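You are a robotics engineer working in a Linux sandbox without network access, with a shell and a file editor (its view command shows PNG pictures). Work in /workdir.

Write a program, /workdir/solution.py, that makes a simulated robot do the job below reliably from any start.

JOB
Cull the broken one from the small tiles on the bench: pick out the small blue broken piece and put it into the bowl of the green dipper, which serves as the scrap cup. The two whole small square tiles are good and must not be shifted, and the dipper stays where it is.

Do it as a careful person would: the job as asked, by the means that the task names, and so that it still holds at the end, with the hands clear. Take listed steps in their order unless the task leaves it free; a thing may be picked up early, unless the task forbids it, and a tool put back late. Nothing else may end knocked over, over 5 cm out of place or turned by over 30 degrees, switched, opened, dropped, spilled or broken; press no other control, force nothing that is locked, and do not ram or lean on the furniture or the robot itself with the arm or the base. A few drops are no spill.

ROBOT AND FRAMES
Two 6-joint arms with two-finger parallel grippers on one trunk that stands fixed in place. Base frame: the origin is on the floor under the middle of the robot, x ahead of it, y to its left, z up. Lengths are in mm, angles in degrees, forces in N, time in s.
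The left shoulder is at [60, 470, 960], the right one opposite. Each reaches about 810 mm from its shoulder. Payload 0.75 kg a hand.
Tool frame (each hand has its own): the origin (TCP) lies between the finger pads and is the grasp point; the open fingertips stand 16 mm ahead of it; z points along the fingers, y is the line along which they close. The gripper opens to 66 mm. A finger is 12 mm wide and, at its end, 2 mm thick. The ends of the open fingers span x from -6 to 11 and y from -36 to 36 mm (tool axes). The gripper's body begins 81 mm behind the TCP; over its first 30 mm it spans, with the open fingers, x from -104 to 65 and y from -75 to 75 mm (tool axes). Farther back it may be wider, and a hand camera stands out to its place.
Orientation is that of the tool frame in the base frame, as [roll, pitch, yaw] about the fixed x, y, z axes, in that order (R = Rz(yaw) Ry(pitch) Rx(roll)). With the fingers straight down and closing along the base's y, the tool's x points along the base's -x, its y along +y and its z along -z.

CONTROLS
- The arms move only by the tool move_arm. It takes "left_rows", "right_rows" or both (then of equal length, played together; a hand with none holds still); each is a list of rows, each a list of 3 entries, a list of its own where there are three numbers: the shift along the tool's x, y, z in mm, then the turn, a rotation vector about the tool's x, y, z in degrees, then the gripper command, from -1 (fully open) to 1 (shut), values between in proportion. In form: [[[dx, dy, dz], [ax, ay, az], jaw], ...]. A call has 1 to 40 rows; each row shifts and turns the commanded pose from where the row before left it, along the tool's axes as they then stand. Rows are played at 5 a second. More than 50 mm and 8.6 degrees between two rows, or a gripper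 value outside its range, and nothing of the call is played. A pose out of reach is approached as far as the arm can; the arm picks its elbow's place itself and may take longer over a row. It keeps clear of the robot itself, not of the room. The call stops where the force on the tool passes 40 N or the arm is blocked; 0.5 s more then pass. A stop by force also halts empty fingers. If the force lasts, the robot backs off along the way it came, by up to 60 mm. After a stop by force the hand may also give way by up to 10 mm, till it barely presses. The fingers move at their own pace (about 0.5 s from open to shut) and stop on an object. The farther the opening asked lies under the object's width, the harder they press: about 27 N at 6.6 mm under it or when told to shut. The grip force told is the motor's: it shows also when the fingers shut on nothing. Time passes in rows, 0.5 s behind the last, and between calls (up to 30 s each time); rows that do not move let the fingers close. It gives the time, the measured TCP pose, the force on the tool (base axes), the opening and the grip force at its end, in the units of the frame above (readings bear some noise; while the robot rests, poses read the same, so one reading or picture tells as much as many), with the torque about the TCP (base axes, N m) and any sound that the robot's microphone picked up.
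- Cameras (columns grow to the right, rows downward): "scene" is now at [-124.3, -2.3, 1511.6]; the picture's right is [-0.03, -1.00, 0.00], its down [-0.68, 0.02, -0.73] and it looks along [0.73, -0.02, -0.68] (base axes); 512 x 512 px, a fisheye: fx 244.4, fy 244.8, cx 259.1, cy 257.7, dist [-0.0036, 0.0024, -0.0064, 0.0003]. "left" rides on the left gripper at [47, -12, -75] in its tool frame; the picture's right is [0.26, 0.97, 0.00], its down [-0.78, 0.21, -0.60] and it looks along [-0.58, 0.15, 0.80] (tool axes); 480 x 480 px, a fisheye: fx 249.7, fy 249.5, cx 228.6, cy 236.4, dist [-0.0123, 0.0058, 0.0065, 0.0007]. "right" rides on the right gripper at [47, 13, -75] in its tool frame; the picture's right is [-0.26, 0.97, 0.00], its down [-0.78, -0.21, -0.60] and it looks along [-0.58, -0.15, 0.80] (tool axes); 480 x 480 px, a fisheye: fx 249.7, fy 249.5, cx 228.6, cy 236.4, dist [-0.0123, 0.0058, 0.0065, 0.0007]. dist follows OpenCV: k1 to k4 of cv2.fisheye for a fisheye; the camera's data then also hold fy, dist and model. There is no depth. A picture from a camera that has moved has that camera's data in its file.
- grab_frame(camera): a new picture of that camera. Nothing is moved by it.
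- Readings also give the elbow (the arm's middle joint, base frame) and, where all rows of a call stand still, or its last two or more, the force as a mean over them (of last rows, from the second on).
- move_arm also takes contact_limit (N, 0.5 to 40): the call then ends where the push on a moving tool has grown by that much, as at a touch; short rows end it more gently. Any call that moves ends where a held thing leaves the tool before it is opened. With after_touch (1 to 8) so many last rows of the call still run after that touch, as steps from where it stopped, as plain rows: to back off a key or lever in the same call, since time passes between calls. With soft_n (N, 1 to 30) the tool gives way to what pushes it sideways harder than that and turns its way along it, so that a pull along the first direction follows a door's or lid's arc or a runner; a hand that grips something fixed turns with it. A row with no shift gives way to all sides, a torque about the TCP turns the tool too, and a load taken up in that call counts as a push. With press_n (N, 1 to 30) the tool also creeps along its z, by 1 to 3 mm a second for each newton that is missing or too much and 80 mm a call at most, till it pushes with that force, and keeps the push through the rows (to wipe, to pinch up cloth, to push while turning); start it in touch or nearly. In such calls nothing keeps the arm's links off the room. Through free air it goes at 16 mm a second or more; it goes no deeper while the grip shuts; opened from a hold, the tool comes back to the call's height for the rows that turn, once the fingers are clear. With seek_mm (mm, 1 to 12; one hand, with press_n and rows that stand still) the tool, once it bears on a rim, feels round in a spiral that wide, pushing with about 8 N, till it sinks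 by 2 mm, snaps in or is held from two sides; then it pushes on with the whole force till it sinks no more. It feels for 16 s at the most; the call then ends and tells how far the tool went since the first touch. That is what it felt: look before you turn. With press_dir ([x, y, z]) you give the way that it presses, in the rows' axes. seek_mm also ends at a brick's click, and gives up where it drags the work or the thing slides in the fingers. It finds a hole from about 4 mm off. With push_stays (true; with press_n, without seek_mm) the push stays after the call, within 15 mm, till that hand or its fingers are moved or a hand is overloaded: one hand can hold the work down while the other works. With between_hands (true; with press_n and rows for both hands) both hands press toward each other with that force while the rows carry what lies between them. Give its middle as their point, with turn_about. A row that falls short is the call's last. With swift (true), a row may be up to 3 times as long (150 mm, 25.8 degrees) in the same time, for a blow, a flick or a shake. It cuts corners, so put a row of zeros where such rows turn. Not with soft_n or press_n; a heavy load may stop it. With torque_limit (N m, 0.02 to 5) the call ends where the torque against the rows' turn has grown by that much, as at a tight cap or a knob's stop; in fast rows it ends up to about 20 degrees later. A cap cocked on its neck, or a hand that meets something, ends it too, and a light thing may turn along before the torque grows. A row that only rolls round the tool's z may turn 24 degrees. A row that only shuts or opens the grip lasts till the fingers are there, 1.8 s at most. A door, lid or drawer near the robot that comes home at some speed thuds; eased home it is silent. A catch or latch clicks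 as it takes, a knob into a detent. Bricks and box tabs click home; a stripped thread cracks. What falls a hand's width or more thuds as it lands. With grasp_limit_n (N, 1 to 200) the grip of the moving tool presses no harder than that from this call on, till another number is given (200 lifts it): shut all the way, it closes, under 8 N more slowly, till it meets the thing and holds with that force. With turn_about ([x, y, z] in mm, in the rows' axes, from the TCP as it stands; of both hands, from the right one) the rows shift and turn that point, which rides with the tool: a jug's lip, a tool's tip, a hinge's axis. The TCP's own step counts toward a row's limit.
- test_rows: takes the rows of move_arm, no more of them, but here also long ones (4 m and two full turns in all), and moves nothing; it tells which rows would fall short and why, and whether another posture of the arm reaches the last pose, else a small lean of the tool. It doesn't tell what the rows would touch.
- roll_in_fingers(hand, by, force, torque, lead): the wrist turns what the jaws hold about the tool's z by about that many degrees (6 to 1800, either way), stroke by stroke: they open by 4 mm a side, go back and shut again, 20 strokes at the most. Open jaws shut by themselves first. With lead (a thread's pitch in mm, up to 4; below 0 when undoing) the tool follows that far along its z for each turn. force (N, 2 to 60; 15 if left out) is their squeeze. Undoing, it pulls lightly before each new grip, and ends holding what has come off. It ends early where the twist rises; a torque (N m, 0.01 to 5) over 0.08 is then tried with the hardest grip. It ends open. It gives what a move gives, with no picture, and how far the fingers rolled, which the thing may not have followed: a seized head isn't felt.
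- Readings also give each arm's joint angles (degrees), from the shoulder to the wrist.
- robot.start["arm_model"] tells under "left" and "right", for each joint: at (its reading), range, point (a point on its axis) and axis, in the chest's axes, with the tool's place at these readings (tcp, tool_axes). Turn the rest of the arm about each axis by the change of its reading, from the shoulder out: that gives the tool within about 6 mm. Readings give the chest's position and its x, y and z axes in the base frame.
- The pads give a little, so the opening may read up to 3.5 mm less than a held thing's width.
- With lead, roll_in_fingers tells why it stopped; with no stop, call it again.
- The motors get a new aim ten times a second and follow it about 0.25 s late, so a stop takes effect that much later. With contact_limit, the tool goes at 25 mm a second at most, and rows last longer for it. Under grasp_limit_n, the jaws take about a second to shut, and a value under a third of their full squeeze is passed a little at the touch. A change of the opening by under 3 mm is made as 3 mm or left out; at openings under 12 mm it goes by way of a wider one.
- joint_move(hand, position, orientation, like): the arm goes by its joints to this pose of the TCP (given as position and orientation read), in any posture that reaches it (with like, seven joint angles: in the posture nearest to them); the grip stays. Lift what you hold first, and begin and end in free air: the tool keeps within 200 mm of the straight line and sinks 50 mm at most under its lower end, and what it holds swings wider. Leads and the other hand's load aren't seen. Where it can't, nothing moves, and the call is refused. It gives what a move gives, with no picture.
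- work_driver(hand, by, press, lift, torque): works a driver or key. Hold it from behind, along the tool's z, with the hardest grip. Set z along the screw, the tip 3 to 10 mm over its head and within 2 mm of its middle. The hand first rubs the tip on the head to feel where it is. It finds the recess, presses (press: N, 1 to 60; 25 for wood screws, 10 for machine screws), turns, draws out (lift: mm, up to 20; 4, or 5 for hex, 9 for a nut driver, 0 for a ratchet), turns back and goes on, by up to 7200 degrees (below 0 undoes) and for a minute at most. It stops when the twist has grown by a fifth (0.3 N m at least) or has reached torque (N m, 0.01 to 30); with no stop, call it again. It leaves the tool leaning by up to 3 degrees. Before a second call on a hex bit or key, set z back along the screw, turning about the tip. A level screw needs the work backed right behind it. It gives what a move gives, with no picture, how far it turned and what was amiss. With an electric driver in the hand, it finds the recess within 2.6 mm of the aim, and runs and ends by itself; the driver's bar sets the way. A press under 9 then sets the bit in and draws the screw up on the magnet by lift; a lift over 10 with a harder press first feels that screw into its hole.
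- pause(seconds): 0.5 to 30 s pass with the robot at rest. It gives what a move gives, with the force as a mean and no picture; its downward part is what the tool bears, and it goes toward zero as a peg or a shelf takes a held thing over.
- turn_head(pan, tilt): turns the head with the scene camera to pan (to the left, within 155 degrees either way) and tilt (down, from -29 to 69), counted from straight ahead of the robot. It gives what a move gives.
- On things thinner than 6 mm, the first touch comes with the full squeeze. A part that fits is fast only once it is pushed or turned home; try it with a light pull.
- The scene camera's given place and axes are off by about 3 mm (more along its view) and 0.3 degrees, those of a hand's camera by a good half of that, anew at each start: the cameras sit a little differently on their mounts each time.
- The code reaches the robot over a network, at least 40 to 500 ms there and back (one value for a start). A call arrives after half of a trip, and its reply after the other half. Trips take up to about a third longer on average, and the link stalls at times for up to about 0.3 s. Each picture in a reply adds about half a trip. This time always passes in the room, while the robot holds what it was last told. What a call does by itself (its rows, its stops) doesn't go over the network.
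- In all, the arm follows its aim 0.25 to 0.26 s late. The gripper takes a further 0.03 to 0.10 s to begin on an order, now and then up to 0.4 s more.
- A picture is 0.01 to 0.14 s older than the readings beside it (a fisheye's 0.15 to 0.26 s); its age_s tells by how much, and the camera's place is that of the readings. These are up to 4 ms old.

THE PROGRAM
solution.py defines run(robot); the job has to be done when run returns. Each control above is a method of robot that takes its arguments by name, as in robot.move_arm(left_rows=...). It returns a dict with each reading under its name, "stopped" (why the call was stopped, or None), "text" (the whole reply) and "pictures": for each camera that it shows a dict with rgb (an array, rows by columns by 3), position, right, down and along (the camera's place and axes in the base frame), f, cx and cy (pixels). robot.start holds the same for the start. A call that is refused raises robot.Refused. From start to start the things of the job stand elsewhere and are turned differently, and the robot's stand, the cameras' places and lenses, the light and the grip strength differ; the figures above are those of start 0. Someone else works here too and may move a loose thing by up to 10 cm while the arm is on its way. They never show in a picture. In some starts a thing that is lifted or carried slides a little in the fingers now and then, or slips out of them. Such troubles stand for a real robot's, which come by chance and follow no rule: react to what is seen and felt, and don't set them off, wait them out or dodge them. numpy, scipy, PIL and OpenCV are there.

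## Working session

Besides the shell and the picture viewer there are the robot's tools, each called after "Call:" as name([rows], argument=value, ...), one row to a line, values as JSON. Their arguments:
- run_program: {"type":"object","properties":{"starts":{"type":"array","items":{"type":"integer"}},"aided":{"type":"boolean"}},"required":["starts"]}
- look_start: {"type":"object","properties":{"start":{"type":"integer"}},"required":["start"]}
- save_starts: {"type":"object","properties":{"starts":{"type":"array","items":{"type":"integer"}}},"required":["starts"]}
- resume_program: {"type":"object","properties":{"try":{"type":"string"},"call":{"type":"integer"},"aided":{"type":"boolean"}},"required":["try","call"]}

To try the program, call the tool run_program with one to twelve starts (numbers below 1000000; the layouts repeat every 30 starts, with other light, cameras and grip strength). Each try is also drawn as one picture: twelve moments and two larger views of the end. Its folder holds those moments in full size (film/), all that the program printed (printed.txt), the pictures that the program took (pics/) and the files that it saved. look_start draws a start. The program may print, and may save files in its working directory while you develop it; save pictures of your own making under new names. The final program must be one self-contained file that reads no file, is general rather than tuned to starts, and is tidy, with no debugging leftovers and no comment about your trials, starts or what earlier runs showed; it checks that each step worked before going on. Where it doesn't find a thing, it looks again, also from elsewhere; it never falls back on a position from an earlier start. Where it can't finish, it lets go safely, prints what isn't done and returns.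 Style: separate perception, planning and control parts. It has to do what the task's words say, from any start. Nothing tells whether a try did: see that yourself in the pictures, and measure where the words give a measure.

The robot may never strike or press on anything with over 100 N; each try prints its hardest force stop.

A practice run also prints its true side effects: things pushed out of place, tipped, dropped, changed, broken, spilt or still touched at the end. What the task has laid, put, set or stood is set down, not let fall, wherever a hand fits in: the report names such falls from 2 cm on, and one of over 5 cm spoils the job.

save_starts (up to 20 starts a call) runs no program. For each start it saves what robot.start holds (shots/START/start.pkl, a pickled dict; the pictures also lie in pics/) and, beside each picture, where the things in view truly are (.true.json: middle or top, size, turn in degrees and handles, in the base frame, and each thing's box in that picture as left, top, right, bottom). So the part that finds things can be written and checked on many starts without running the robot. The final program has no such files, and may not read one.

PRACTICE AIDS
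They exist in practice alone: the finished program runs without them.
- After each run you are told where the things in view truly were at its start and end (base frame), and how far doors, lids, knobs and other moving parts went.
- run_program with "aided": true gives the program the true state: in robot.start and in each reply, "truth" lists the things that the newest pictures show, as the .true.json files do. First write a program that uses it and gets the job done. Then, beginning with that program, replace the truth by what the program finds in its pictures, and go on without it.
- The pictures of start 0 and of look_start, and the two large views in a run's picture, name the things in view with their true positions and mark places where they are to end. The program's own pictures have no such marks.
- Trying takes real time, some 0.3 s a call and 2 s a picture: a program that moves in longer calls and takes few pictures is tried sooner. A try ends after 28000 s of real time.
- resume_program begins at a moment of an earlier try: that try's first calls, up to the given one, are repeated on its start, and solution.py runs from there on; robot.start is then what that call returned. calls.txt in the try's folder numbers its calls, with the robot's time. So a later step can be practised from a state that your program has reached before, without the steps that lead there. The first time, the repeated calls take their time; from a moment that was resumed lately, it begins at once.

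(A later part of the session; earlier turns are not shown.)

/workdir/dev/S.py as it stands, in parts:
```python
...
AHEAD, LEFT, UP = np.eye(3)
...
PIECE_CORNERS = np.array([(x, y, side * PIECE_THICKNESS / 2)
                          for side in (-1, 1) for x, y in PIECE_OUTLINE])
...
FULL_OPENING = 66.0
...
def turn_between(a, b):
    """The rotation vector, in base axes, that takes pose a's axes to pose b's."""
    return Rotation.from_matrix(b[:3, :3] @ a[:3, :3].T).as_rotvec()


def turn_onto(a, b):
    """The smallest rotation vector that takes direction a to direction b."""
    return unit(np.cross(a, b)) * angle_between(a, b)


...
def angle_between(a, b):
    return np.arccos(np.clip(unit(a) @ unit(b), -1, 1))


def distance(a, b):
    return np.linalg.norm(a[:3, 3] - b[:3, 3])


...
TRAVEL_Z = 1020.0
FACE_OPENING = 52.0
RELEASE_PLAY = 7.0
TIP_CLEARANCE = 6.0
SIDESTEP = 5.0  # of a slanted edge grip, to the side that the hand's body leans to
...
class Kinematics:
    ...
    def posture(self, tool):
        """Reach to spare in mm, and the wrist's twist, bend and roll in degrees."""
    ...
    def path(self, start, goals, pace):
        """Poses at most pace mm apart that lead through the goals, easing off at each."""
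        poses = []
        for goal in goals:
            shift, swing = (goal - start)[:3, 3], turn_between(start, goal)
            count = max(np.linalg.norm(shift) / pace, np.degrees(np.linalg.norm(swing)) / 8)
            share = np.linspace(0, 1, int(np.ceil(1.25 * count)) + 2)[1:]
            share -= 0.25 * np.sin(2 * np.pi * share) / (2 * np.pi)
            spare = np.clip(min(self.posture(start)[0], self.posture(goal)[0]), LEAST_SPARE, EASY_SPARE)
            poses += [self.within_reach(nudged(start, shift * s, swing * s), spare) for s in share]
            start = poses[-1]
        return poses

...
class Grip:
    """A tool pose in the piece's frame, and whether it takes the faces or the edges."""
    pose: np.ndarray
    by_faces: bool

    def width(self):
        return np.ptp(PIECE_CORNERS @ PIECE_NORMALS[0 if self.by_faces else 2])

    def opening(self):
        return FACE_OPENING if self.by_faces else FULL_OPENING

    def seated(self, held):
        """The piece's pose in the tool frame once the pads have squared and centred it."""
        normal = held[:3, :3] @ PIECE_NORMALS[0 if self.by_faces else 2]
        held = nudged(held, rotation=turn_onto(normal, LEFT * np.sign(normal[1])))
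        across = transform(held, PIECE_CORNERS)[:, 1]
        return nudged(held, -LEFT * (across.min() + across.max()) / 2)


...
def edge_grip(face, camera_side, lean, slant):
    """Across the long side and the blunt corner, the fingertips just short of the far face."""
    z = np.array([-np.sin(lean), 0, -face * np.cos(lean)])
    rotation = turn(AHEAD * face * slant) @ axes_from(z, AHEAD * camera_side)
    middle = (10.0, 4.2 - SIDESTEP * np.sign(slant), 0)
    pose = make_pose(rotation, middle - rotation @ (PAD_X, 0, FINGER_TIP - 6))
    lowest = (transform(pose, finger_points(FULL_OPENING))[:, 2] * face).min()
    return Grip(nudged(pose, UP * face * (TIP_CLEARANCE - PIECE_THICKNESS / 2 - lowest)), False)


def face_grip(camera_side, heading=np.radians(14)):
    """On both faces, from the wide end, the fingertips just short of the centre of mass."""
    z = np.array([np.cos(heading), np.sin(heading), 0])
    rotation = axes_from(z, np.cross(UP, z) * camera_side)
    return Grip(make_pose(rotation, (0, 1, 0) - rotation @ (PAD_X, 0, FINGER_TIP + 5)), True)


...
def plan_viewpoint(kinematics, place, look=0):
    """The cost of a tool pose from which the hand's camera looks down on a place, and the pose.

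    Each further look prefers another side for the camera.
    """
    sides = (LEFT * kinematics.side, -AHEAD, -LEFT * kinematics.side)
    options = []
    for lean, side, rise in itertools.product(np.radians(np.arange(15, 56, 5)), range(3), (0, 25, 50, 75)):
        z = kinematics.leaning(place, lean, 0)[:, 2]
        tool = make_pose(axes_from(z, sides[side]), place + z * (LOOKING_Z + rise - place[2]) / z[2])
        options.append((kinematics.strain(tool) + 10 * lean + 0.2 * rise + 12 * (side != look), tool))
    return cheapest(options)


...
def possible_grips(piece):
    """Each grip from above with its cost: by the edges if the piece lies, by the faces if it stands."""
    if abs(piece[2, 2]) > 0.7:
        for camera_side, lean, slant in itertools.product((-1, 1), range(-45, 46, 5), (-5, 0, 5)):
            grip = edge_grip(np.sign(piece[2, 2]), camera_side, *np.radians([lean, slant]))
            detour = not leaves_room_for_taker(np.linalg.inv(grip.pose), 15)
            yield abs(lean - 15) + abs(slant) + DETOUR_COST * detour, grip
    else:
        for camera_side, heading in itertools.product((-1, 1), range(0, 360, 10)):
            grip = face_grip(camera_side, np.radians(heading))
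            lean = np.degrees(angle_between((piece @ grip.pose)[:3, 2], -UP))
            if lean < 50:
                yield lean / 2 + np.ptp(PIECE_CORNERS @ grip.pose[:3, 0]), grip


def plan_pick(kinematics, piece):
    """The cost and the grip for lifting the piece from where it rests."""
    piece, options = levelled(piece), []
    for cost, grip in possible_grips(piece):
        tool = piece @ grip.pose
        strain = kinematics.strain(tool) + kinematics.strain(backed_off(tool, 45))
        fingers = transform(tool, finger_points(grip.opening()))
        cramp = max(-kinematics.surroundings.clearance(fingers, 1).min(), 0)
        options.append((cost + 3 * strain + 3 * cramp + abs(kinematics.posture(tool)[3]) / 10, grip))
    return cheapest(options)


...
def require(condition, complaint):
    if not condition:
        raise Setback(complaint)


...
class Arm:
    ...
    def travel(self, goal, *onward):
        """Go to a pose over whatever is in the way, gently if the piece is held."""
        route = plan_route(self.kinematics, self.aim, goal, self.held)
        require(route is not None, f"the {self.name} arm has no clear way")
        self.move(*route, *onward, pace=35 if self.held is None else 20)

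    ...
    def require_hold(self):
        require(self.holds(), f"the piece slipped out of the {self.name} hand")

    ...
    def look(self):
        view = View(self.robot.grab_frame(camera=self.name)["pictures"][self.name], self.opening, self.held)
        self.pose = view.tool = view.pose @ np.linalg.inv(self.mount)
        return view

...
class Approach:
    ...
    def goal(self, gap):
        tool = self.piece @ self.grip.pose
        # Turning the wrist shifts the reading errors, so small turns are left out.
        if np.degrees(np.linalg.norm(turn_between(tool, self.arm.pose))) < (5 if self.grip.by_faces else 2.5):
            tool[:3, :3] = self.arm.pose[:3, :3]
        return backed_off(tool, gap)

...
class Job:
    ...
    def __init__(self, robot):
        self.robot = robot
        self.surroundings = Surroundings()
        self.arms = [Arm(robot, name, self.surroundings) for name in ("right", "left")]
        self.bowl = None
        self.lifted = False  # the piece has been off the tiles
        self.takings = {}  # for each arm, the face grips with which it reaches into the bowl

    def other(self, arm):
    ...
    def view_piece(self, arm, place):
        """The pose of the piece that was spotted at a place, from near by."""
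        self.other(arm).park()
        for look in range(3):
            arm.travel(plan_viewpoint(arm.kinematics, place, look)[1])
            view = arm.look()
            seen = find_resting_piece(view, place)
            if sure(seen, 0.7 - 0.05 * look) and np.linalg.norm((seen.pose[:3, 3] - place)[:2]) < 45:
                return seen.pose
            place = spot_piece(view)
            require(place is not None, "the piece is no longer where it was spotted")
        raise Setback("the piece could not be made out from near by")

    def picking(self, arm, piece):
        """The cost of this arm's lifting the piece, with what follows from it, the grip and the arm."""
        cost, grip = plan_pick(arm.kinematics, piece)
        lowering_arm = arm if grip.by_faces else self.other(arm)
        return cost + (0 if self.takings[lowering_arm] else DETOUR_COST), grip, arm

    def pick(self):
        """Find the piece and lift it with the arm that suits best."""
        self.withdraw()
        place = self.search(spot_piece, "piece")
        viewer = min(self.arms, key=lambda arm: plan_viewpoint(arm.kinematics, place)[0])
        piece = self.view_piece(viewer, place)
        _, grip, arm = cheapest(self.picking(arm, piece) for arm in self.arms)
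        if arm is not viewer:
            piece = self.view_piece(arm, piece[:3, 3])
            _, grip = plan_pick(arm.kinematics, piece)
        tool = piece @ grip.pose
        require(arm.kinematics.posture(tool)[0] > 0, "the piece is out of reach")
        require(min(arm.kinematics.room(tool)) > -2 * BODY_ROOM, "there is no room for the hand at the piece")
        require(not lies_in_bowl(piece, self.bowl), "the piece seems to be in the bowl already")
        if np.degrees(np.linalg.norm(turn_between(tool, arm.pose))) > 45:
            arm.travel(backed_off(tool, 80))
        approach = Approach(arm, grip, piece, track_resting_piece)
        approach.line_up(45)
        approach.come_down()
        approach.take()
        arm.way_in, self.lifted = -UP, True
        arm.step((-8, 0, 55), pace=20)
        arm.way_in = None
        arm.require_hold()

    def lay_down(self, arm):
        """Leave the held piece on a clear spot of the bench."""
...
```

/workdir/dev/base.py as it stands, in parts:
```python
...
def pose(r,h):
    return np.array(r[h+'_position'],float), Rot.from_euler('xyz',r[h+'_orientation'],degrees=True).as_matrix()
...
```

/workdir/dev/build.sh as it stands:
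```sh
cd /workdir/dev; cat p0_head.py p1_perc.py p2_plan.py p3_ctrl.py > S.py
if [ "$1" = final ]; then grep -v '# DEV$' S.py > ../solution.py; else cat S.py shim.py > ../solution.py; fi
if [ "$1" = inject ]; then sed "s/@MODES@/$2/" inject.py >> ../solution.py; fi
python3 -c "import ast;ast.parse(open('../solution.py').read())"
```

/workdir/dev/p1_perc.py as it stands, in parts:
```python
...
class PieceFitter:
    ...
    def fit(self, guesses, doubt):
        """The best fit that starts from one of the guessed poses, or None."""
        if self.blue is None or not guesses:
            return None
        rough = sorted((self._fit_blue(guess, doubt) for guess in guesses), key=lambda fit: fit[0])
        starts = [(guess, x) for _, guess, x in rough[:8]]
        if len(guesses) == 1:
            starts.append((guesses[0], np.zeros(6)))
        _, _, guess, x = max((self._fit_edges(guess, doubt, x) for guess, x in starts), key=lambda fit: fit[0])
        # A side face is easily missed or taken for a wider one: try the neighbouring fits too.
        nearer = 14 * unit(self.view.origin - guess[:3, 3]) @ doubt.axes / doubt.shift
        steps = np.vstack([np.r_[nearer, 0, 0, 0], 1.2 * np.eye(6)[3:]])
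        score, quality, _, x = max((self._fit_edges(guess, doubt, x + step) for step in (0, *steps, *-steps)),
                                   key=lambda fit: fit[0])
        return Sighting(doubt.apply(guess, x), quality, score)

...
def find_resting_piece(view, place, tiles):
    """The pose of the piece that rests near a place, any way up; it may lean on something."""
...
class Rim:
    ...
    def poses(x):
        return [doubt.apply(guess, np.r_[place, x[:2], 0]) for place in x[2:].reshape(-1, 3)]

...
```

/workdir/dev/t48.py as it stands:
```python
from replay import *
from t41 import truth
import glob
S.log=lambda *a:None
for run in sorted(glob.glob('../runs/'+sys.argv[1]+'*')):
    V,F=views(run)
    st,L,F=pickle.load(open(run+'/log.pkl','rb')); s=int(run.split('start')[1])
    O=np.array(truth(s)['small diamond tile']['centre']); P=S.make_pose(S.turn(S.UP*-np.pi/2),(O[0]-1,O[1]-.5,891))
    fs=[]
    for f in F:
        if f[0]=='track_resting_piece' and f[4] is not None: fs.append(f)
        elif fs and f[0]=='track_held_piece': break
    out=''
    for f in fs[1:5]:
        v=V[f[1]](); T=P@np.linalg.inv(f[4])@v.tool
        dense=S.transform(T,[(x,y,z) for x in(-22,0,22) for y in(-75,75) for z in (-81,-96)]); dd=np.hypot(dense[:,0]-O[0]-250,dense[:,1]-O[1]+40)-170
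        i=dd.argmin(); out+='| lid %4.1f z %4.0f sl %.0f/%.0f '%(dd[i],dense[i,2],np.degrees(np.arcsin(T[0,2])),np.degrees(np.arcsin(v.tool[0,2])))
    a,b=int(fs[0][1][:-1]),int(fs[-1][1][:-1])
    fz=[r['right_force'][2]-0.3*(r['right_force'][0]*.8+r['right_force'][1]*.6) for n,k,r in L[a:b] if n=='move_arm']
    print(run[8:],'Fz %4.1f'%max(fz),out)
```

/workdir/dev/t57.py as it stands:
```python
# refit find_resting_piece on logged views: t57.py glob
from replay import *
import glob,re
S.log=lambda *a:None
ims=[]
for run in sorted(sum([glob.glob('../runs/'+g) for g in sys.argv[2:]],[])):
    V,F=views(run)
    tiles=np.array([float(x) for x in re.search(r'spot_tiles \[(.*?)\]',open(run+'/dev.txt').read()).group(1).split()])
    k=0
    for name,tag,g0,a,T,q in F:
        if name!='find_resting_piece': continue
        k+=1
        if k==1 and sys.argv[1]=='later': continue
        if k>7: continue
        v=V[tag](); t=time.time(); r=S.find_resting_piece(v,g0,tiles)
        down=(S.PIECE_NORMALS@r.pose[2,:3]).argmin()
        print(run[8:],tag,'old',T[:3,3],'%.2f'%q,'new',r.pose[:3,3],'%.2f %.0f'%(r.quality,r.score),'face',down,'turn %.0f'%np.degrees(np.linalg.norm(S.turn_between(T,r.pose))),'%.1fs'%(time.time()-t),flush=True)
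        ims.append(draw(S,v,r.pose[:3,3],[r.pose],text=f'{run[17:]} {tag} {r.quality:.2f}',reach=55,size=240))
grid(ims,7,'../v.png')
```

```bash
cd /workdir/dev; sed -i 's/rough\[:8\]/rough[:32]/' p1_perc.py
python3 - <<'E'
s=open('p2_plan.py').read()
s=s.replace('''FACE_OPENING = 52.0
''','''FACE_OPENING = 52.0
NARROW_OPENING = 34.0
''')
s=s.replace('''    """A tool pose in the piece's frame, and whether it takes the faces or the edges."""
    pose: np.ndarray
    by_faces: bool
''','''    """A tool pose in the piece's frame, whether it takes the faces or the edges, and the opening before."""
    pose: np.ndarray
    by_faces: bool
    opening: float
''')
s=s.replace('''    def opening(self):
        return FACE_OPENING if self.by_faces else FULL_OPENING

''','')
s=s.replace("lowest)), False)","lowest)), False, FULL_OPENING)")
s=s.replace("def face_grip(camera_side, heading=np.radians(14)):","def face_grip(camera_side, heading=np.radians(14), opening=FACE_OPENING):")
s=s.replace("FINGER_TIP + 5)), True)","FINGER_TIP + 5)), True, opening)")
s=s.replace('''        for camera_side, heading in itertools.product((-1, 1), range(0, 360, 10)):
            grip = face_grip(camera_side, np.radians(heading))
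            lean = np.degrees(angle_between((piece @ grip.pose)[:3, 2], -UP))
            if lean < 50:
                yield lean / 2 + np.ptp(PIECE_CORNERS @ grip.pose[:3, 0]), grip
''','''        openings = (FACE_OPENING, NARROW_OPENING)
        for camera_side, heading, opening in itertools.product((-1, 1), range(0, 360, 10), openings):
            grip = face_grip(camera_side, np.radians(heading), opening)
            lean = np.degrees(angle_between((piece @ grip.pose)[:3, 2], -UP))
            if lean < 50:
                yield (lean + FACE_OPENING - opening) / 2 + np.ptp(PIECE_CORNERS @ grip.pose[:3, 0]), grip
''')
s=s.replace('''def plan_pick(kinematics, piece):
    """The cost and the grip for lifting the piece from where it rests."""
''','''def plan_pick(kinematics, piece, failed=()):
    """The cost and the grip for lifting the piece from where it rests, unlike the failed tool poses."""
''')
s=s.replace('''        options.append((cost + 3 * strain + 3 * cramp + abs(kinematics.posture(tool)[3]) / 10, grip))
''','''        repeats = sum(distance(tool, each) < 30 and degrees_between(tool, each) < 12 for each in failed)
        roll = abs(kinematics.posture(tool)[3])
        options.append((cost + 3 * strain + 3 * cramp + 30 * repeats + roll / 10, grip))
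''')
s=s.replace("grip.opening()","grip.opening")
open('p2_plan.py','w').write(s)
s=open('p0_head.py').read()
s=s.replace('''def turn_onto(a, b):''','''def degrees_between(a, b):
    return np.degrees(np.linalg.norm(turn_between(a, b)))


def turn_onto(a, b):''')
open('p0_head.py','w').write(s)
s=open('p2_plan.py').read()
s=s.replace("count = max(np.linalg.norm(shift) / pace, np.degrees(np.linalg.norm(swing)) / 8)","count = max(distance(start, goal) / pace, degrees_between(start, goal) / 8)")
open('p2_plan.py','w').write(s)
s=open('p3_ctrl.py').read()
s=s.replace("grip.opening()","grip.opening")
s=s.replace("np.degrees(np.linalg.norm(turn_between(tool, self.arm.pose)))","degrees_between(tool, self.arm.pose)")
s=s.replace("np.degrees(np.linalg.norm(turn_between(tool, arm.pose)))","degrees_between(tool, arm.pose)")
s=s.replace('''        self.lifted = False  # the piece has been off the tiles
''','''        self.lifted = False  # the piece has been off the tiles
        self.failed_picks = []  # the tool poses with which the piece could not be lifted
''')
s=s.replace('''        for look in range(3):
            arm.travel(plan_viewpoint(arm.kinematics, place, look)[1])
            view = arm.look()
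            seen = find_resting_piece(view, place)
''','''        for look in range(3):
            arm.travel(plan_viewpoint(arm.kinematics, place, look + len(self.failed_picks))[1])
            view = arm.look()
            seen = find_resting_piece(view, place, self.surroundings.tiles)
''')
s=s.replace("cost, grip = plan_pick(arm.kinematics, piece)\n        lowering","cost, grip = plan_pick(arm.kinematics, piece, self.failed_picks)\n        lowering")
s=s.replace("_, grip = plan_pick(arm.kinematics, piece)","_, grip, _ = self.picking(arm, piece)")
s=s.replace('''        tool = piece @ grip.pose
        require(arm.kinematics.posture''','''        tool = piece @ grip.pose
        self.failed_picks.append(tool)  # until it has worked
        require(arm.kinematics.posture''')
s=s.replace('''        arm.way_in = None
        arm.require_hold()
''','''        arm.way_in = None
        arm.require_hold()
        self.failed_picks.clear()
''')
open('p3_ctrl.py','w').write(s)
s=open('p2_plan.py').read()
s=s.replace("12 * (side != look)","12 * (side != look % 3)")
open('p2_plan.py','w').write(s)
E
sh build.sh; grep -n "opening()" S.py t8.py t45.py t48.py; python3 t57.py all '019*' '014*' '013*' | awk '{print}' | cut -c1-140
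```

```text
013_start71 15r old [ 450.5 -177.3  888.8] 0.79 new [ 450.5 -177.3  888.8] 0.76 26 face 0 turn 0 5.2s
013_start72 15r old [ 502.8 -136.1  888.3] 0.89 new [ 502.8 -136.1  888.3] 0.92 29 face 0 turn 0 2.3s
013_start73 15r old [ 500.3 -179.5  886.4] 0.85 new [ 500.3 -179.6  886.7] 0.87 26 face 0 turn 0 2.6s
013_start73 54r old [549.5 -70.2 851.9] 0.81 new [549.3 -70.3 852.4] 0.81 16 face 0 turn 0 2.1s
013_start74 15r old [ 502.6 -168.9  890.1] 0.80 new [ 502.6 -168.6  889.9] 0.82 28 face 0 turn 0 2.4s
013_start75 15r old [ 501.5 -177.5  888.3] 0.84 new [ 501.6 -177.5  888.4] 0.84 20 face 0 turn 0 2.3s
013_start75 50r old [ 472.2 -266.3  855.1] 0.86 new [ 472.2 -266.2  855. ] 0.84 19 face 0 turn 1 2.1s
013_start76 15r old [ 501.6 -128.3  886.9] 0.84 new [ 501.6 -128.2  886.8] 0.82 29 face 0 turn 0 2.4s
013_start77 15r old [ 499.6 -139.8  883.5] 0.90 new [ 499.5 -140.   884. ] 0.90 27 face 0 turn 0 2.5s
013_start78 15r old [ 504.2 -118.9  884. ] 0.81 new [ 501.1 -124.5  892.7] 0.84 22 face 0 turn 6 2.4s
013_start79 15r old [ 452.9 -120.3  892.1] 0.84 new [ 452.9 -120.3  892.1] 0.82 26 face 0 turn 0 2.5s
013_start80 15r old [ 505.1 -127.6  883. ] 0.92 new [ 504.9 -128.2  884.1] 0.84 24 face 0 turn 1 2.3s
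013_start81 15r old [ 455.  -184.3  887.1] 0.95 new [ 454.9 -184.4  887.2] 0.95 33 face 0 turn 0 2.4s
013_start81 54r old [ 425.2 -274.3  857.6] 1.00 new [ 425.2 -274.2  857.5] 1.00 38 face 0 turn 0 2.2s
013_start82 15r old [ 501.3 -131.9  890.2] 0.87 new [ 501.3 -131.9  890.3] 0.90 32 face 0 turn 0 2.6s
014_start147 15r old [ 495.6 -182.   888.6] 0.92 new [ 495.6 -182.   888.6] 0.94 31 face 0 turn 0 2.5s
014_start163 15r old [ 503.3 -182.8  886.7] 0.87 new [ 503.3 -182.9  886.8] 0.87 30 face 0 turn 0 2.5s
014_start168 15r old [ 500.3 -124.7  891.6] 0.90 new [ 500.3 -124.6  891.6] 0.90 33 face 0 turn 0 2.9s
014_start83 15r old [ 545.6 -131.1  881.9] 0.95 new [ 545.5 -131.2  882.1] 0.94 34 face 0 turn 1 3.3s
014_start84 15r old [ 498.1 -128.4  886.3] 0.88 new [ 498.1 -128.4  886.3] 0.90 22 face 0 turn 0 2.9s
014_start85 15r old [ 552.9 -125.7  887.9] 0.78 new [ 553.  -125.5  887.6] 0.71 22 face 0 turn 0 6.3s
014_start86 15r old [ 504.9 -132.7  887.6] 0.90 new [ 504.9 -132.8  887.7] 0.89 35 face 0 turn 0 2.3s
014_start88 15r old [ 547.8 -134.1  892. ] 0.91 new [ 547.8 -134.2  892. ] 0.91 27 face 0 turn 0 2.4s
014_start89 15r old [ 449.6 -128.8  890.6] 0.84 new [ 449.  -129.4  892.1] 0.89 27 face 0 turn 1 2.3s
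014_start90 15r old [ 497.3 -135.4  887.4] 0.92 new [ 496.8 -134.5  887.8] 0.90 32 face 0 turn 7 2.3s
014_start91 15r old [ 495.  -133.3  890.1] 0.95 new [ 495.  -133.3  890.1] 0.94 30 face 0 turn 0 2.4s
014_start93 15r old [ 554.6 -129.9  884.8] 0.87 new [ 554.5 -130.   885.1] 0.89 32 face 0 turn 0 2.6s
019_start182 15r old [ 550.4 -138.3  887.1] 0.88 new [ 550.4 -138.4  887.3] 0.89 28 face 0 turn 0 2.4s
019_start187 15r old [ 452.4 -179.8  889.4] 0.90 new [ 452.4 -179.7  889.4] 0.90 28 face 0 turn 0 2.5s
019_start210 15r old [ 497.  -132.2  886.4] 0.90 new [ 497.  -132.2  886.6] 0.92 27 face 0 turn 0 2.3s
019_start214 15r old [ 450.5 -136.9  886.6] 0.92 new [ 450.5 -137.   887. ] 0.87 31 face 0 turn 0 2.4s
019_start218 15r old [ 456.  -173.4  889.3] 0.82 new [ 456.  -173.4  889.3] 0.84 23 face 0 turn 0 2.5s
019_start220 15r old [ 500.8 -127.2  889.4] 0.94 new [ 500.8 -127.3  889.5] 0.92 32 face 0 turn 0 2.4s
019_start224 15r old [ 500.8 -175.9  891.9] 0.92 new [ 501.  -175.7  891.6] 0.94 28 face 0 turn 0 2.6s
019_start232 15r old [ 503.  -131.8  889.9] 0.86 new [ 503.  -131.9  890. ] 0.81 32 face 0 turn 0 2.4s
019_start235 15r old [ 551.1 -127.5  890.2] 0.81 new [ 551.1 -127.5  890.4] 0.81 32 face 0 turn 0 3.2s
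019_start237 15r old [ 496.4 -180.1  885.4] 0.92 new [ 496.3 -180.3  885.8] 0.94 30 face 0 turn 0 2.3s
019_start73 15r old [ 500.3 -179.6  886.4] 0.85 new [ 500.3 -179.7  886.6] 0.87 25 face 0 turn 1 2.6s
019_start83 15r old [ 545.1 -130.9  882.9] 0.97 new [ 545.1 -131.   883.2] 0.97 35 face 0 turn 0 2.3s
```

```bash
cd /workdir/dev; sh build.sh inject EFGHI
```

```text
(no output)
```

Call:
run_program(starts=[241,243,245,246,249,251,252,255,257,259,261,266])

```text
start 241: the program ran to its end; ended at 171 s after 78 calls; force stops 0; side effects: none; picture: runs/020_start241/film.png
truly, at the start (base frame, mm): broken tile piece middle [503.0, -132.0, 891.0], turned -90.0 degrees; green dipper middle [498.0, 71.0, 871.0], turned -113.0 degrees; small diamond tile middle [500.0, -130.0, 874.0], turned -90.0 degrees; small flower tile middle [500.0, -130.0, 858.0], turned -90.0 degrees; stirring stick middle [610.0, -196.0, 1006.0], turned -115.0 degrees; ladle middle [481.0, 382.0, 973.0], turned 99.0 degrees; slurry basin middle [533.0, 447.0, 959.0], turned -90.0 degrees; grey rag middle [699.0, -263.0, 1017.0], turned -120.0 degrees; round wooden lid middle [750.0, -170.0, 986.0], turned -90.0 degrees
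truly, at the end (base frame, mm): broken tile piece middle [520.0, 101.0, 877.0], turned 131.0 degrees; green dipper middle [497.0, 73.0, 871.0], turned -112.0 degrees; ladle middle [481.0, 382.0, 973.0], turned 99.0 degrees; stirring stick middle [610.0, -196.0, 1006.0], turned -115.0 degrees; small diamond tile middle [500.0, -130.0, 874.0], turned -90.0 degrees; slurry basin middle [533.0, 447.0, 959.0], turned -90.0 degrees; small flower tile middle [500.0, -130.0, 858.0], turned -90.0 degrees; grey rag middle [699.0, -263.0, 1017.0], turned -120.0 degrees; wooden lath middle [535.0, -490.0, 858.0], turned -102.0 degrees
[52] INJECT I
[78] The broken piece lies in the dipper's bowl.

start 243: the program ran to its end; ended at 186 s after 88 calls; force stops 0; side effects: none; picture: runs/020_start243/film.png
truly, at the start (base frame, mm): broken tile piece middle [553.0, -133.0, 891.0], turned -90.0 degrees; green dipper middle [568.0, 57.0, 871.0], turned 34.0 degrees; small diamond tile middle [550.0, -130.0, 874.0], turned -90.0 degrees; small flower tile middle [550.0, -130.0, 858.0], turned -90.0 degrees; stirring stick middle [660.0, -197.0, 1006.0], turned -115.0 degrees; ladle middle [531.0, 381.0, 973.0], turned 99.0 degrees
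truly, at the end (base frame, mm): broken tile piece middle [543.0, 32.0, 876.0], turned 164.0 degrees; green dipper middle [567.0, 54.0, 871.0], turned 36.0 degrees; ladle middle [531.0, 381.0, 973.0], turned 99.0 degrees; small diamond tile middle [550.0, -130.0, 874.0], turned -90.0 degrees; slurry basin middle [583.0, 447.0, 959.0], turned -90.0 degrees; stirring stick middle [660.0, -197.0, 1006.0], turned -115.0 degrees; small flower tile middle [550.0, -130.0, 858.0], turned -90.0 degrees
[62] INJECT I
[88] The broken piece lies in the dipper's bowl.

start 245: the program ran to its end; ended at 174 s after 83 calls; force stops 0; side effects: none; picture: runs/020_start245/film.png
truly, at the start (base frame, mm): broken tile piece middle [503.0, -133.0, 891.0], turned -90.0 degrees; green dipper middle [469.0, 44.0, 862.0], turned 172.0 degrees; small diamond tile middle [500.0, -130.0, 874.0], turned -90.0 degrees; small flower tile middle [500.0, -130.0, 858.0], turned -90.0 degrees; stirring stick middle [610.0, -197.0, 1006.0], turned -115.0 degrees; ladle middle [481.0, 381.0, 973.0], turned 99.0 degrees
truly, at the end (base frame, mm): broken tile piece middle [496.0, 31.0, 882.0], turned 46.0 degrees; green dipper middle [469.0, 44.0, 862.0], turned 171.0 degrees; ladle middle [481.0, 381.0, 973.0], turned 99.0 degrees; stirring stick middle [610.0, -197.0, 1006.0], turned -115.0 degrees; small diamond tile middle [500.0, -130.0, 874.0], turned -90.0 degrees; slurry basin middle [533.0, 447.0, 959.0], turned -90.0 degrees; small flower tile middle [500.0, -130.0, 858.0], turned -90.0 degrees; wooden lath middle [535.0, -490.0, 858.0], turned -102.0 degrees; grey rag middle [699.0, -264.0, 1017.0], turned -120.0 degrees
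[62] INJECT I
[83] The broken piece lies in the dipper's bowl.

start 246: the program ran to its end; ended at 174 s after 91 calls; force stops 0; side effects: none; picture: runs/020_start246/film.png
truly, at the start (base frame, mm): broken tile piece middle [453.0, -133.0, 891.0], turned -90.0 degrees; green dipper middle [483.0, 43.0, 871.0], turned -107.0 degrees; small diamond tile middle [450.0, -130.0, 874.0], turned -90.0 degrees; small flower tile middle [450.0, -130.0, 858.0], turned -90.0 degrees; stirring stick middle [560.0, -197.0, 1006.0], turned -115.0 degrees; ladle middle [431.0, 382.0, 973.0], turned 99.0 degrees; grey rag middle [649.0, -264.0, 1017.0], turned -120.0 degrees; slurry basin middle [483.0, 447.0, 959.0], turned -90.0 degrees; round wooden lid middle [700.0, -170.0, 986.0], turned -90.0 degrees; rusty corner iron middle [708.0, -45.0, 1016.0], turned -78.0 degrees
truly, at the end (base frame, mm): broken tile piece middle [497.0, 71.0, 876.0], turned 50.0 degrees; green dipper middle [485.0, 40.0, 871.0], turned -107.0 degrees; ladle middle [431.0, 382.0, 973.0], turned 99.0 degrees; stirring stick middle [560.0, -197.0, 1006.0], turned -115.0 degrees; slurry basin middle [483.0, 447.0, 959.0], turned -90.0 degrees; small diamond tile middle [450.0, -130.0, 874.0], turned -90.0 degrees; small flower tile middle [450.0, -130.0, 858.0], turned -90.0 degrees; grey rag middle [649.0, -264.0, 1017.0], turned -120.0 degrees; wooden lath middle [485.0, -490.0, 858.0], turned -102.0 degrees
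[56] INJECT E
[58] Setback: the bowl is no longer where it was.
[91] The broken piece lies in the dipper's bowl.

start 249: the program ran to its end; ended at 169 s after 93 calls; force stops 0; side effects: none; picture: runs/020_start249/film.png
truly, at the start (base frame, mm): broken tile piece middle [503.0, -133.0, 891.0], turned -90.0 degrees; green dipper middle [494.0, 100.0, 871.0], turned 63.0 degrees; small diamond tile middle [500.0, -130.0, 874.0], turned -90.0 degrees; stirring stick middle [610.0, -197.0, 1006.0], turned -115.0 degrees; small flower tile middle [500.0, -130.0, 858.0], turned -90.0 degrees; ladle middle [481.0, 381.0, 973.0], turned 99.0 degrees; grey rag middle [699.0, -264.0, 1017.0], turned -120.0 degrees
truly, at the end (base frame, mm): broken tile piece middle [470.0, 73.0, 877.0], turned -51.0 degrees; green dipper middle [491.0, 101.0, 872.0], turned 60.0 degrees; ladle middle [481.0, 381.0, 973.0], turned 99.0 degrees; stirring stick middle [610.0, -197.0, 1006.0], turned -115.0 degrees; small diamond tile middle [500.0, -130.0, 874.0], turned -90.0 degrees; slurry basin middle [533.0, 447.0, 959.0], turned -90.0 degrees; small flower tile middle [500.0, -130.0, 858.0], turned -90.0 degrees; wooden lath middle [535.0, -490.0, 858.0], turned -102.0 degrees; grey rag middle [699.0, -264.0, 1017.0], turned -120.0 degrees
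[58] INJECT E
[60] Setback: the bowl is no longer where it was.
[93] The broken piece lies in the dipper's bowl.

start 251: the program ran to its end; ended at 174 s after 90 calls; force stops 0; side effects: none; picture: runs/020_start251/film.png
truly, at the start (base frame, mm): broken tile piece middle [453.0, -182.0, 891.0], turned -90.0 degrees; green dipper middle [483.0, 26.0, 871.0], turned 95.0 degrees; stirring stick middle [560.0, -246.0, 1006.0], turned -115.0 degrees; small diamond tile middle [450.0, -180.0, 874.0], turned -90.0 degrees; small flower tile middle [450.0, -180.0, 858.0], turned -90.0 degrees; grey rag middle [649.0, -313.0, 1017.0], turned -120.0 degrees; ladle middle [431.0, 332.0, 973.0], turned 99.0 degrees; round wooden lid middle [700.0, -220.0, 986.0], turned -90.0 degrees; wooden lath middle [485.0, -540.0, 858.0], turned -102.0 degrees; rusty corner iron middle [708.0, -95.0, 1016.0], turned -78.0 degrees; slurry basin middle [483.0, 397.0, 959.0], turned -90.0 degrees
truly, at the end (base frame, mm): broken tile piece middle [467.0, -13.0, 876.0], turned -5.0 degrees; green dipper middle [479.0, 27.0, 873.0], turned 89.0 degrees; ladle middle [431.0, 332.0, 973.0], turned 99.0 degrees; stirring stick middle [560.0, -246.0, 1006.0], turned -115.0 degrees; slurry basin middle [483.0, 397.0, 959.0], turned -90.0 degrees; small diamond tile middle [450.0, -180.0, 874.0], turned -90.0 degrees; small flower tile middle [450.0, -180.0, 858.0], turned -90.0 degrees; grey rag middle [649.0, -313.0, 1017.0], turned -120.0 degrees; wooden lath middle [485.0, -540.0, 858.0], turned -102.0 degrees; round wooden lid middle [700.0, -220.0, 986.0], turned -90.0 degrees
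[53] INJECT E
[55] Setback: the bowl is no longer where it was.
[90] The broken piece lies in the dipper's bowl.

start 252: the program ran to its end; ended at 239 s after 115 calls; force stops 0; side effects: none; picture: runs/020_start252/film.png
truly, at the start (base frame, mm): broken tile piece middle [503.0, -133.0, 891.0], turned -90.0 degrees; green dipper middle [498.0, 90.0, 871.0], turned 116.0 degrees; small diamond tile middle [500.0, -130.0, 874.0], turned -90.0 degrees; small flower tile middle [500.0, -130.0, 858.0], turned -90.0 degrees; stirring stick middle [610.0, -197.0, 1006.0], turned -115.0 degrees; ladle middle [481.0, 381.0, 973.0], turned 99.0 degrees; grey rag middle [699.0, -264.0, 1017.0], turned -120.0 degrees
truly, at the end (base frame, mm): broken tile piece middle [519.0, 48.0, 882.0], turned 149.0 degrees; green dipper middle [497.0, 91.0, 871.0], turned 117.0 degrees; ladle middle [481.0, 381.0, 973.0], turned 99.0 degrees; stirring stick middle [610.0, -197.0, 1006.0], turned -115.0 degrees; small diamond tile middle [500.0, -130.0, 874.0], turned -90.0 degrees; slurry basin middle [533.0, 447.0, 959.0], turned -90.0 degrees; small flower tile middle [500.0, -130.0, 858.0], turned -90.0 degrees; wooden lath middle [535.0, -490.0, 858.0], turned -102.0 degrees; grey rag middle [699.0, -264.0, 1017.0], turned -120.0 degrees
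[21] INJECT G
[26] Setback: the piece is no longer where it was.
[115] The broken piece lies in the dipper's bowl.

start 255: the program ran to its end; ended at 165 s after 91 calls; force stops 0; side effects: none; picture: runs/020_start255/film.png
truly, at the start (base frame, mm): broken tile piece middle [503.0, -183.0, 891.0], turned -90.0 degrees; green dipper middle [482.0, 43.0, 871.0], turned 76.0 degrees; stirring stick middle [610.0, -247.0, 1006.0], turned -115.0 degrees; small diamond tile middle [500.0, -180.0, 874.0], turned -90.0 degrees; small flower tile middle [500.0, -180.0, 858.0], turned -90.0 degrees; grey rag middle [699.0, -314.0, 1017.0], turned -120.0 degrees; wooden lath middle [535.0, -540.0, 858.0], turned -102.0 degrees; ladle middle [481.0, 331.0, 973.0], turned 99.0 degrees; round wooden lid middle [750.0, -220.0, 986.0], turned -90.0 degrees
truly, at the end (base frame, mm): broken tile piece middle [465.0, 10.0, 877.0], turned -65.0 degrees; green dipper middle [479.0, 44.0, 872.0], turned 73.0 degrees; ladle middle [481.0, 331.0, 973.0], turned 99.0 degrees; small diamond tile middle [500.0, -180.0, 874.0], turned -90.0 degrees; stirring stick middle [610.0, -247.0, 1006.0], turned -115.0 degrees; slurry basin middle [533.0, 397.0, 959.0], turned -90.0 degrees; small flower tile middle [500.0, -180.0, 858.0], turned -90.0 degrees; grey rag middle [699.0, -314.0, 1017.0], turned -120.0 degrees
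[63] INJECT F
[91] The broken piece lies in the dipper's bowl.

start 257: the program ran to its end; ended at 214 s after 102 calls; force stops 0; side effects: none; picture: runs/020_start257/film.png
truly, at the start (base frame, mm): broken tile piece middle [503.0, -133.0, 891.0], turned -90.0 degrees; green dipper middle [520.0, 106.0, 871.0], turned 105.0 degrees; small diamond tile middle [500.0, -130.0, 874.0], turned -90.0 degrees; small flower tile middle [500.0, -130.0, 858.0], turned -90.0 degrees; stirring stick middle [610.0, -197.0, 1006.0], turned -115.0 degrees; ladle middle [481.0, 381.0, 973.0], turned 99.0 degrees
truly, at the end (base frame, mm): broken tile piece middle [526.0, 62.0, 880.0], turned 14.0 degrees; green dipper middle [521.0, 107.0, 871.0], turned 105.0 degrees; ladle middle [481.0, 381.0, 973.0], turned 99.0 degrees; stirring stick middle [610.0, -197.0, 1006.0], turned -115.0 degrees; slurry basin middle [533.0, 447.0, 959.0], turned -90.0 degrees; small diamond tile middle [500.0, -130.0, 874.0], turned -90.0 degrees; small flower tile middle [500.0, -130.0, 858.0], turned -90.0 degrees; grey rag middle [699.0, -264.0, 1017.0], turned -120.0 degrees; wooden lath middle [535.0, -490.0, 858.0], turned -102.0 degrees
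[61] INJECT E
[63] Setback: the bowl is no longer where it was.
[102] The broken piece lies in the dipper's bowl.

start 259: the program ran to its end; ended at 199 s after 90 calls; force stops 0; side effects: none; picture: runs/020_start259/film.png
truly, at the start (base frame, mm): broken tile piece middle [453.0, -132.0, 891.0], turned -90.0 degrees; green dipper middle [469.0, 82.0, 871.0], turned -65.0 degrees; small diamond tile middle [450.0, -130.0, 874.0], turned -90.0 degrees; ladle middle [431.0, 382.0, 973.0], turned 99.0 degrees; small flower tile middle [450.0, -130.0, 858.0], turned -90.0 degrees; stirring stick middle [560.0, -196.0, 1006.0], turned -115.0 degrees; slurry basin middle [483.0, 447.0, 959.0], turned -90.0 degrees; grey rag middle [649.0, -263.0, 1017.0], turned -120.0 degrees; grey bottle middle [724.0, 197.0, 1008.0], turned -176.0 degrees; rusty corner iron middle [708.0, -45.0, 1016.0], turned -78.0 degrees; round wooden lid middle [700.0, -170.0, 986.0], turned -90.0 degrees; lid middle [718.0, 342.0, 1007.0], turned -176.0 degrees
truly, at the end (base frame, mm): broken tile piece middle [450.0, 112.0, 876.0], turned 72.0 degrees; green dipper middle [467.0, 82.0, 871.0], turned -63.0 degrees; ladle middle [431.0, 382.0, 973.0], turned 99.0 degrees; stirring stick middle [560.0, -196.0, 1006.0], turned -115.0 degrees; slurry basin middle [483.0, 447.0, 959.0], turned -90.0 degrees; small diamond tile middle [450.0, -130.0, 874.0], turned -90.0 degrees; small flower tile middle [450.0, -130.0, 858.0], turned -90.0 degrees; grey rag middle [649.0, -263.0, 1017.0], turned -120.0 degrees; wooden lath middle [485.0, -490.0, 858.0], turned -102.0 degrees
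[55] INJECT F
[57] Setback: the bowl is no longer where it was.
[90] The broken piece lies in the dipper's bowl.

start 261: the program ran to its end; ended at 427 s after 218 calls; force stops 0; side effects: none; picture: runs/020_start261/film.png
truly, at the start (base frame, mm): broken tile piece middle [453.0, -183.0, 891.0], turned -90.0 degrees; green dipper middle [428.0, 6.0, 871.0], turned 84.0 degrees; stirring stick middle [560.0, -247.0, 1006.0], turned -115.0 degrees; small diamond tile middle [450.0, -180.0, 874.0], turned -90.0 degrees; small flower tile middle [450.0, -180.0, 858.0], turned -90.0 degrees; ladle middle [431.0, 332.0, 973.0], turned 99.0 degrees; grey rag middle [649.0, -314.0, 1017.0], turned -120.0 degrees; round wooden lid middle [700.0, -220.0, 986.0], turned -90.0 degrees; slurry basin middle [483.0, 397.0, 959.0], turned -90.0 degrees; wooden lath middle [485.0, -540.0, 858.0], turned -102.0 degrees; grey bottle middle [724.0, 147.0, 1008.0], turned -176.0 degrees
truly, at the end (base frame, mm): broken tile piece middle [439.0, -28.0, 877.0], turned -152.0 degrees; green dipper middle [433.0, 6.0, 872.0], turned 91.0 degrees; ladle middle [431.0, 332.0, 973.0], turned 99.0 degrees; slurry basin middle [483.0, 397.0, 959.0], turned -90.0 degrees; stirring stick middle [560.0, -247.0, 1006.0], turned -115.0 degrees; small diamond tile middle [450.0, -180.0, 874.0], turned -90.0 degrees; small flower tile middle [450.0, -180.0, 858.0], turned -90.0 degrees; grey rag middle [649.0, -314.0, 1017.0], turned -120.0 degrees; wooden lath middle [485.0, -540.0, 858.0], turned -102.0 degrees
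[35] INJECT H
[37] Setback: the right arm was stopped: stopped in row 11 (right hand): the held thing left the tool; the commanded pose is now the measured one.
[74] Setback: the right arm was stopped: stopped in row 6 (right hand): the held thing left the tool; the commanded pose is now the measured one.
[110] Setback: the right arm was stopped: stopped in row 9 (right hand): the held thing left the tool; the commanded pose is now the measured one.
[133] Setback: the piece is no longer where it was.
[218] The broken piece lies in the dipper's bowl.

start 266: the program ran to its end; ended at 173 s after 79 calls; force stops 0; side effects: none; picture: runs/020_start266/film.png
truly, at the start (base frame, mm): broken tile piece middle [503.0, -133.0, 891.0], turned -90.0 degrees; green dipper middle [483.0, 103.0, 871.0], turned -90.0 degrees; small diamond tile middle [500.0, -130.0, 874.0], turned -90.0 degrees; small flower tile middle [500.0, -130.0, 858.0], turned -90.0 degrees; stirring stick middle [610.0, -197.0, 1006.0], turned -115.0 degrees; ladle middle [481.0, 381.0, 973.0], turned 99.0 degrees
truly, at the end (base frame, mm): broken tile piece middle [491.0, 141.0, 877.0], turned 152.0 degrees; green dipper middle [482.0, 106.0, 871.0], turned -90.0 degrees; ladle middle [481.0, 381.0, 973.0], turned 99.0 degrees; stirring stick middle [610.0, -197.0, 1006.0], turned -115.0 degrees; slurry basin middle [533.0, 447.0, 959.0], turned -90.0 degrees; small diamond tile middle [500.0, -130.0, 874.0], turned -90.0 degrees; small flower tile middle [500.0, -130.0, 858.0], turned -90.0 degrees; wooden lath middle [535.0, -490.0, 858.0], turned -102.0 degrees; grey rag middle [699.0, -264.0, 1017.0], turned -120.0 degrees
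[54] INJECT I
[79] The broken piece lies in the dipper's bowl.
```

```bash
cd /workdir/runs; grep -v " t=" 020_start261/dev.txt | cut -c1-140 | grep -v "tilt\|peak\|green\|blue" | head -90
```

```text
   [4s] spot_tiles [ 450. -182.  882.]
   [6s] spot_bowl [420. -30. 920.]
   [10r] find_bowl q=1.00 (array([426.2, -34.3, 921.9]), array([ 5.8, -4.7,  1.9])) [-24.4  -5.2   0. ]
   [13s] spot_piece [ 452. -178.  891.]
   [15r] find_resting_piece q=0.87 (array([ 453.2, -184.6,  887. ]), array([ 1.2, -6.6, -4. ])) 
   [19r] track_resting_piece q=0.75 (array([ 449.8, -184.5,  884.9]), array([-3.4,  0.1, -2.1])) [ 1.3 -1.3  0.7]
      gap 45 miss [-0.7 -1.9 -1.8]
   [22r] track_resting_piece q=0.83 (array([ 448.2, -182. ,  885.1]), array([-1.6,  2.5,  0.2])) [ 0.1 -0.6  0.6]
      gap 25 miss [ 2.6 -0.3 -0.2]
   [27r] track_resting_piece q=0.84 (array([ 447.6, -181.6,  886.1]), array([-0.6,  0.4,  1. ])) [ 0.2 -0.  -0.1]
      gap 12 miss [0.  2.1 0.5]
   [32r] track_resting_piece q=0.88 (array([ 447.3, -180.4,  886.1]), array([-0.4,  1.2,  0. ])) [0.2 0.5 0.4]
      gap 0 miss [ 2.2  0.9 -0.2]
   [35r] track_held_piece q=0.98 (array([ 432.4, -180.7,  931.4]), array([ 0.5,  1.8, -0.5])) [ 0.2  3.3 -1.8]
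>>> INJECT H
>>> Setback: the right arm was stopped: stopped in row 11 (right hand): the held thing left the tool; the commanded pose is now the measured
   [40s] spot_bowl [420. -30. 920.]
   [45l] find_bowl q=1.00 (array([411.3, -32.5, 923.7]), array([-9.1, -2.9,  3.7])) [-24.2   0.5   0. ]
   [49s] spot_piece [ 420. -180.  891.]
   [51r] find_resting_piece q=0.90 (array([ 425. , -187.1,  887.1]), array([ 5. , -7.1, -3.9])) 
   [57r] track_resting_piece q=0.71 (array([ 419.1, -187.7,  884.8]), array([-5.9, -0.6, -2.3])) [-2.3  1.3  0.1]
      gap 45 miss [ 1.3 -3.2 -7.3]
   [62r] track_resting_piece q=0.83 (array([ 419.5, -184.5,  883.4]), array([ 0.3,  3.2, -1.3])) [ 1.  -1.4 -1.2]
      gap 25 miss [ 0.5  1.3 -4.4]
   [67r] track_resting_piece q=0.77 (array([ 417.9, -184.9,  886.5]), array([-1.6, -0.4,  3. ])) [-0.8  1.1  1.3]
      gap 12 miss [0.2 3.1 1.8]
   [72r] track_resting_piece q=0.74 (array([ 417.9, -183.4,  886.1]), array([ 0. ,  1.5, -0.4])) [-0.2  0.8  0.3]
      gap 0 miss [ 1.9  0.6 -0.8]
>>> Setback: the right arm was stopped: stopped in row 6 (right hand): the held thing left the tool; the commanded pose is now the measured 
   [79s] spot_bowl [421. -30. 920.]
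   [83l] find_bowl q=0.92 (array([410.9, -31.9, 923.2]), array([-9.6, -2.2,  3.2])) [-24.5   0.4   0. ]
   [86s] spot_piece [ 416. -180.  891.]
   [88r] find_resting_piece q=0.97 (array([ 422. , -186.6,  886.9]), array([ 6. , -6.6, -4.1])) 
   [95r] track_resting_piece q=0.84 (array([ 416.1, -186.7,  882.6]), array([-5.9, -0.1, -4.3])) [-0.4  4.5 -0.5]
      gap 45 miss [-0.4 -0.3 -5.2]
   [98r] track_resting_piece q=0.89 (array([ 415.2, -185.4,  883.1]), array([-0.9,  1.3,  0.5])) [0.9 0.2 0.5]
      gap 25 miss [-3.   0.5  0.3]
   [103r] track_resting_piece q=0.91 (array([ 414.9, -184.8,  883.3]), array([-0.2,  0.6,  0.3])) [-0.6  0.3 -0.1]
      gap 12 miss [-2.9 -0.3 -2.4]
   [108r] track_resting_piece q=0.97 (array([ 414.1, -183. ,  884. ]), array([-0.8,  1.8,  0.7])) [1.4 0.2 0.4]
      gap 0 miss [-2.   1.2 -0.2]
>>> Setback: the right arm was stopped: stopped in row 9 (right hand): the held thing left the tool; the commanded pose is now the measured 
   [114s] spot_bowl [421. -30. 920.]
   [118l] find_bowl q=0.88 (array([411.6, -31.4, 923.2]), array([-8.9, -1.8,  3.2])) [-24.5   0.5   0. ]
   [122s] spot_piece [ 404. -188.  891.]
   [124r] find_resting_piece q=0.90 (array([ 410.7, -195.3,  888. ]), array([ 6.7, -7.3, -3. ])) 
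   [128r] track_resting_piece q=0.50 (array([ 405.6, -202.9,  899.5]), array([-5.1, -7.6, 11.5])) [ 2.5  1.2 -0.2]
      gap 45 miss [-4.9 -2.4 12. ]
   [133r] track_resting_piece q=0.48 (array([ 404.7, -206.4,  903.4]), array([-0.9, -3.5,  3.9])) [1.6 2.5 0.7]
>>> Setback: the piece is no longer where it was.
   [137s] spot_bowl [421. -30. 920.]
   [141l] find_bowl q=0.88 (array([411.1, -31.6, 923.1]), array([-9.4, -2. ,  3.1])) [-24.6   0.6   0. ]
   [144s] spot_piece [ 406. -188.  891.]
   [146r] find_resting_piece q=0.97 (array([ 409.9, -194.4,  886.9]), array([ 3.9, -6.4, -4.1])) 
   [151r] track_resting_piece q=0.95 (array([ 404.3, -195.8,  882.9]), array([-5.6, -1.4, -4. ])) [-2.1  3.8  0.6]
      gap 45 miss [-2.2  0.5 -2.8]
   [155r] track_resting_piece q=1.00 (array([ 404. , -194.7,  882.3]), array([-0.4,  1.1, -0.6])) [ 1.2  1.5 -0. ]
      gap 25 miss [-2.6  0.7 -0.8]
   [160r] track_resting_piece q=1.00 (array([ 403.7, -193.3,  882.4]), array([-0.2,  1.4,  0.1])) [0.4 0.1 0.1]
      gap 12 miss [-2.5 -0.9 -1.9]
   [166r] track_resting_piece q=0.98 (array([ 403.2, -191.7,  882.8]), array([-0.6,  1.6,  0.4])) [ 0.6 -0.1  0. ]
      gap 0 miss [-2.3  2.1  1.2]
   [169r] track_held_piece q=0.98 (array([ 394.3, -194. ,  933.9]), array([-0.9, -0.5,  0. ])) [-3.4 -0.2  1.2]
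   [172r] track_held_piece q=0.96 (array([448.7, -41.8, 998. ]), array([0.1, 0.2, 0. ])) [0.9 0.3 0.2]
   [174l] track_piece q=0.70 (array([ 459.2,  -46.2, 1032.6]), array([10.6, -4.3, 34.5])) [-2.1  4.9 -2.9]
   [179l] track_piece q=0.83 (array([ 460.3,  -46.2, 1032.3]), array([ 1. , -0. , -0.2])) [-1.4  0.8 -1.3]
      gap 60 miss [1.2 1.2 0.1]
   [184l] track_piece q=0.89 (array([ 463.7,  -49.2, 1025.1]), array([ 3.5, -3. , -7.3])) [-0.2 -2.8  1.4]
      gap 30 miss [ 1.7 -0.1 -3.9]
   [189l] track_piece q=0.78 (array([ 462.2,  -46.6, 1023.6]), array([-1.5,  2.6, -1.4])) [1.4 1.9 0.6]
      gap 0 miss [-2.7  0.4  1.9]
   [195l] track_held_piece q=0.94 (array([409.8,  -4.5, 978.2]), array([ 1.7, -2. , -3. ])) [ 0.8 -1.1 -0.2]
   [195l] find_bowl q=0.58 (array([413.2, -34. , 928.2]), array([ 2.1, -2.4,  5.1])) [ 0.1  0.1 -0.1]
      plan 24.7 11.9 [ 30.  -9.  70. -41.] [15. 35.]
   [200l] track_held_piece q=1.00 (array([411. , -16.9, 965.3]), array([-0.1,  0.1,  0. ])) [ 0.2 -0.1 -0.1]
   [200l] find_bowl q=0.71 (array([413.6, -33.4, 927.1]), array([ 0.4,  0.6, -1.1])) [ 0.4 -0.5  0.2]
      plan 24.7 11.8 [ 28.  -9.  71. -41.] [15. 33.]
      gap 70 miss [1.9 1.9 3.3]
   [204l] track_held_piece q=0.95 (array([414.1, -26.7, 946.3]), array([ 0.1, -0.2,  0. ])) [-0.1 -0.2 -0.3]
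   [204l] find_bowl q=0.62 (array([414.5, -32.4, 926.6]), array([ 0.9,  1.1, -0.5])) [ 0.1 -0.3  0.2]
      plan 24.6 11.9 [ 29.  -9.  70. -41.] [16. 33.]
      gap 45 miss [-0.5 -2.8 -0.5]
   [208l] track_held_piece q=1.00 (array([415.4, -31.1, 918.7]), array([0.1, 0.2, 0. ])) [ 0.2 -0.1  0.5]
   [208l] find_bowl q=0.58 (array([415.9, -30.5, 926.3]), array([ 1.4,  1.8, -0.3])) [-0.3 -1.   0.5]
      plan 24.6 11.8 [ 29.  -9.  70. -41.] [18. 32.]
      gap 20 miss [ 1.1 -0.9  2.3]
   [211l] find_bowl q=0.54 (array([416.4, -29.5, 925.3]), array([ 0.5,  1. , -1. ])) [-0.2 -1.1  0.5]
   [215l] find_bowl q=0.79 (array([434.5, -35.1, 922.7]), array([18.6, -4.5, -3.5])) [-0.6  8.9 -4.1]
   [218s] spot_piece [450. -18. 891.]
>>> The broken piece lies in the dipper's bowl.
```

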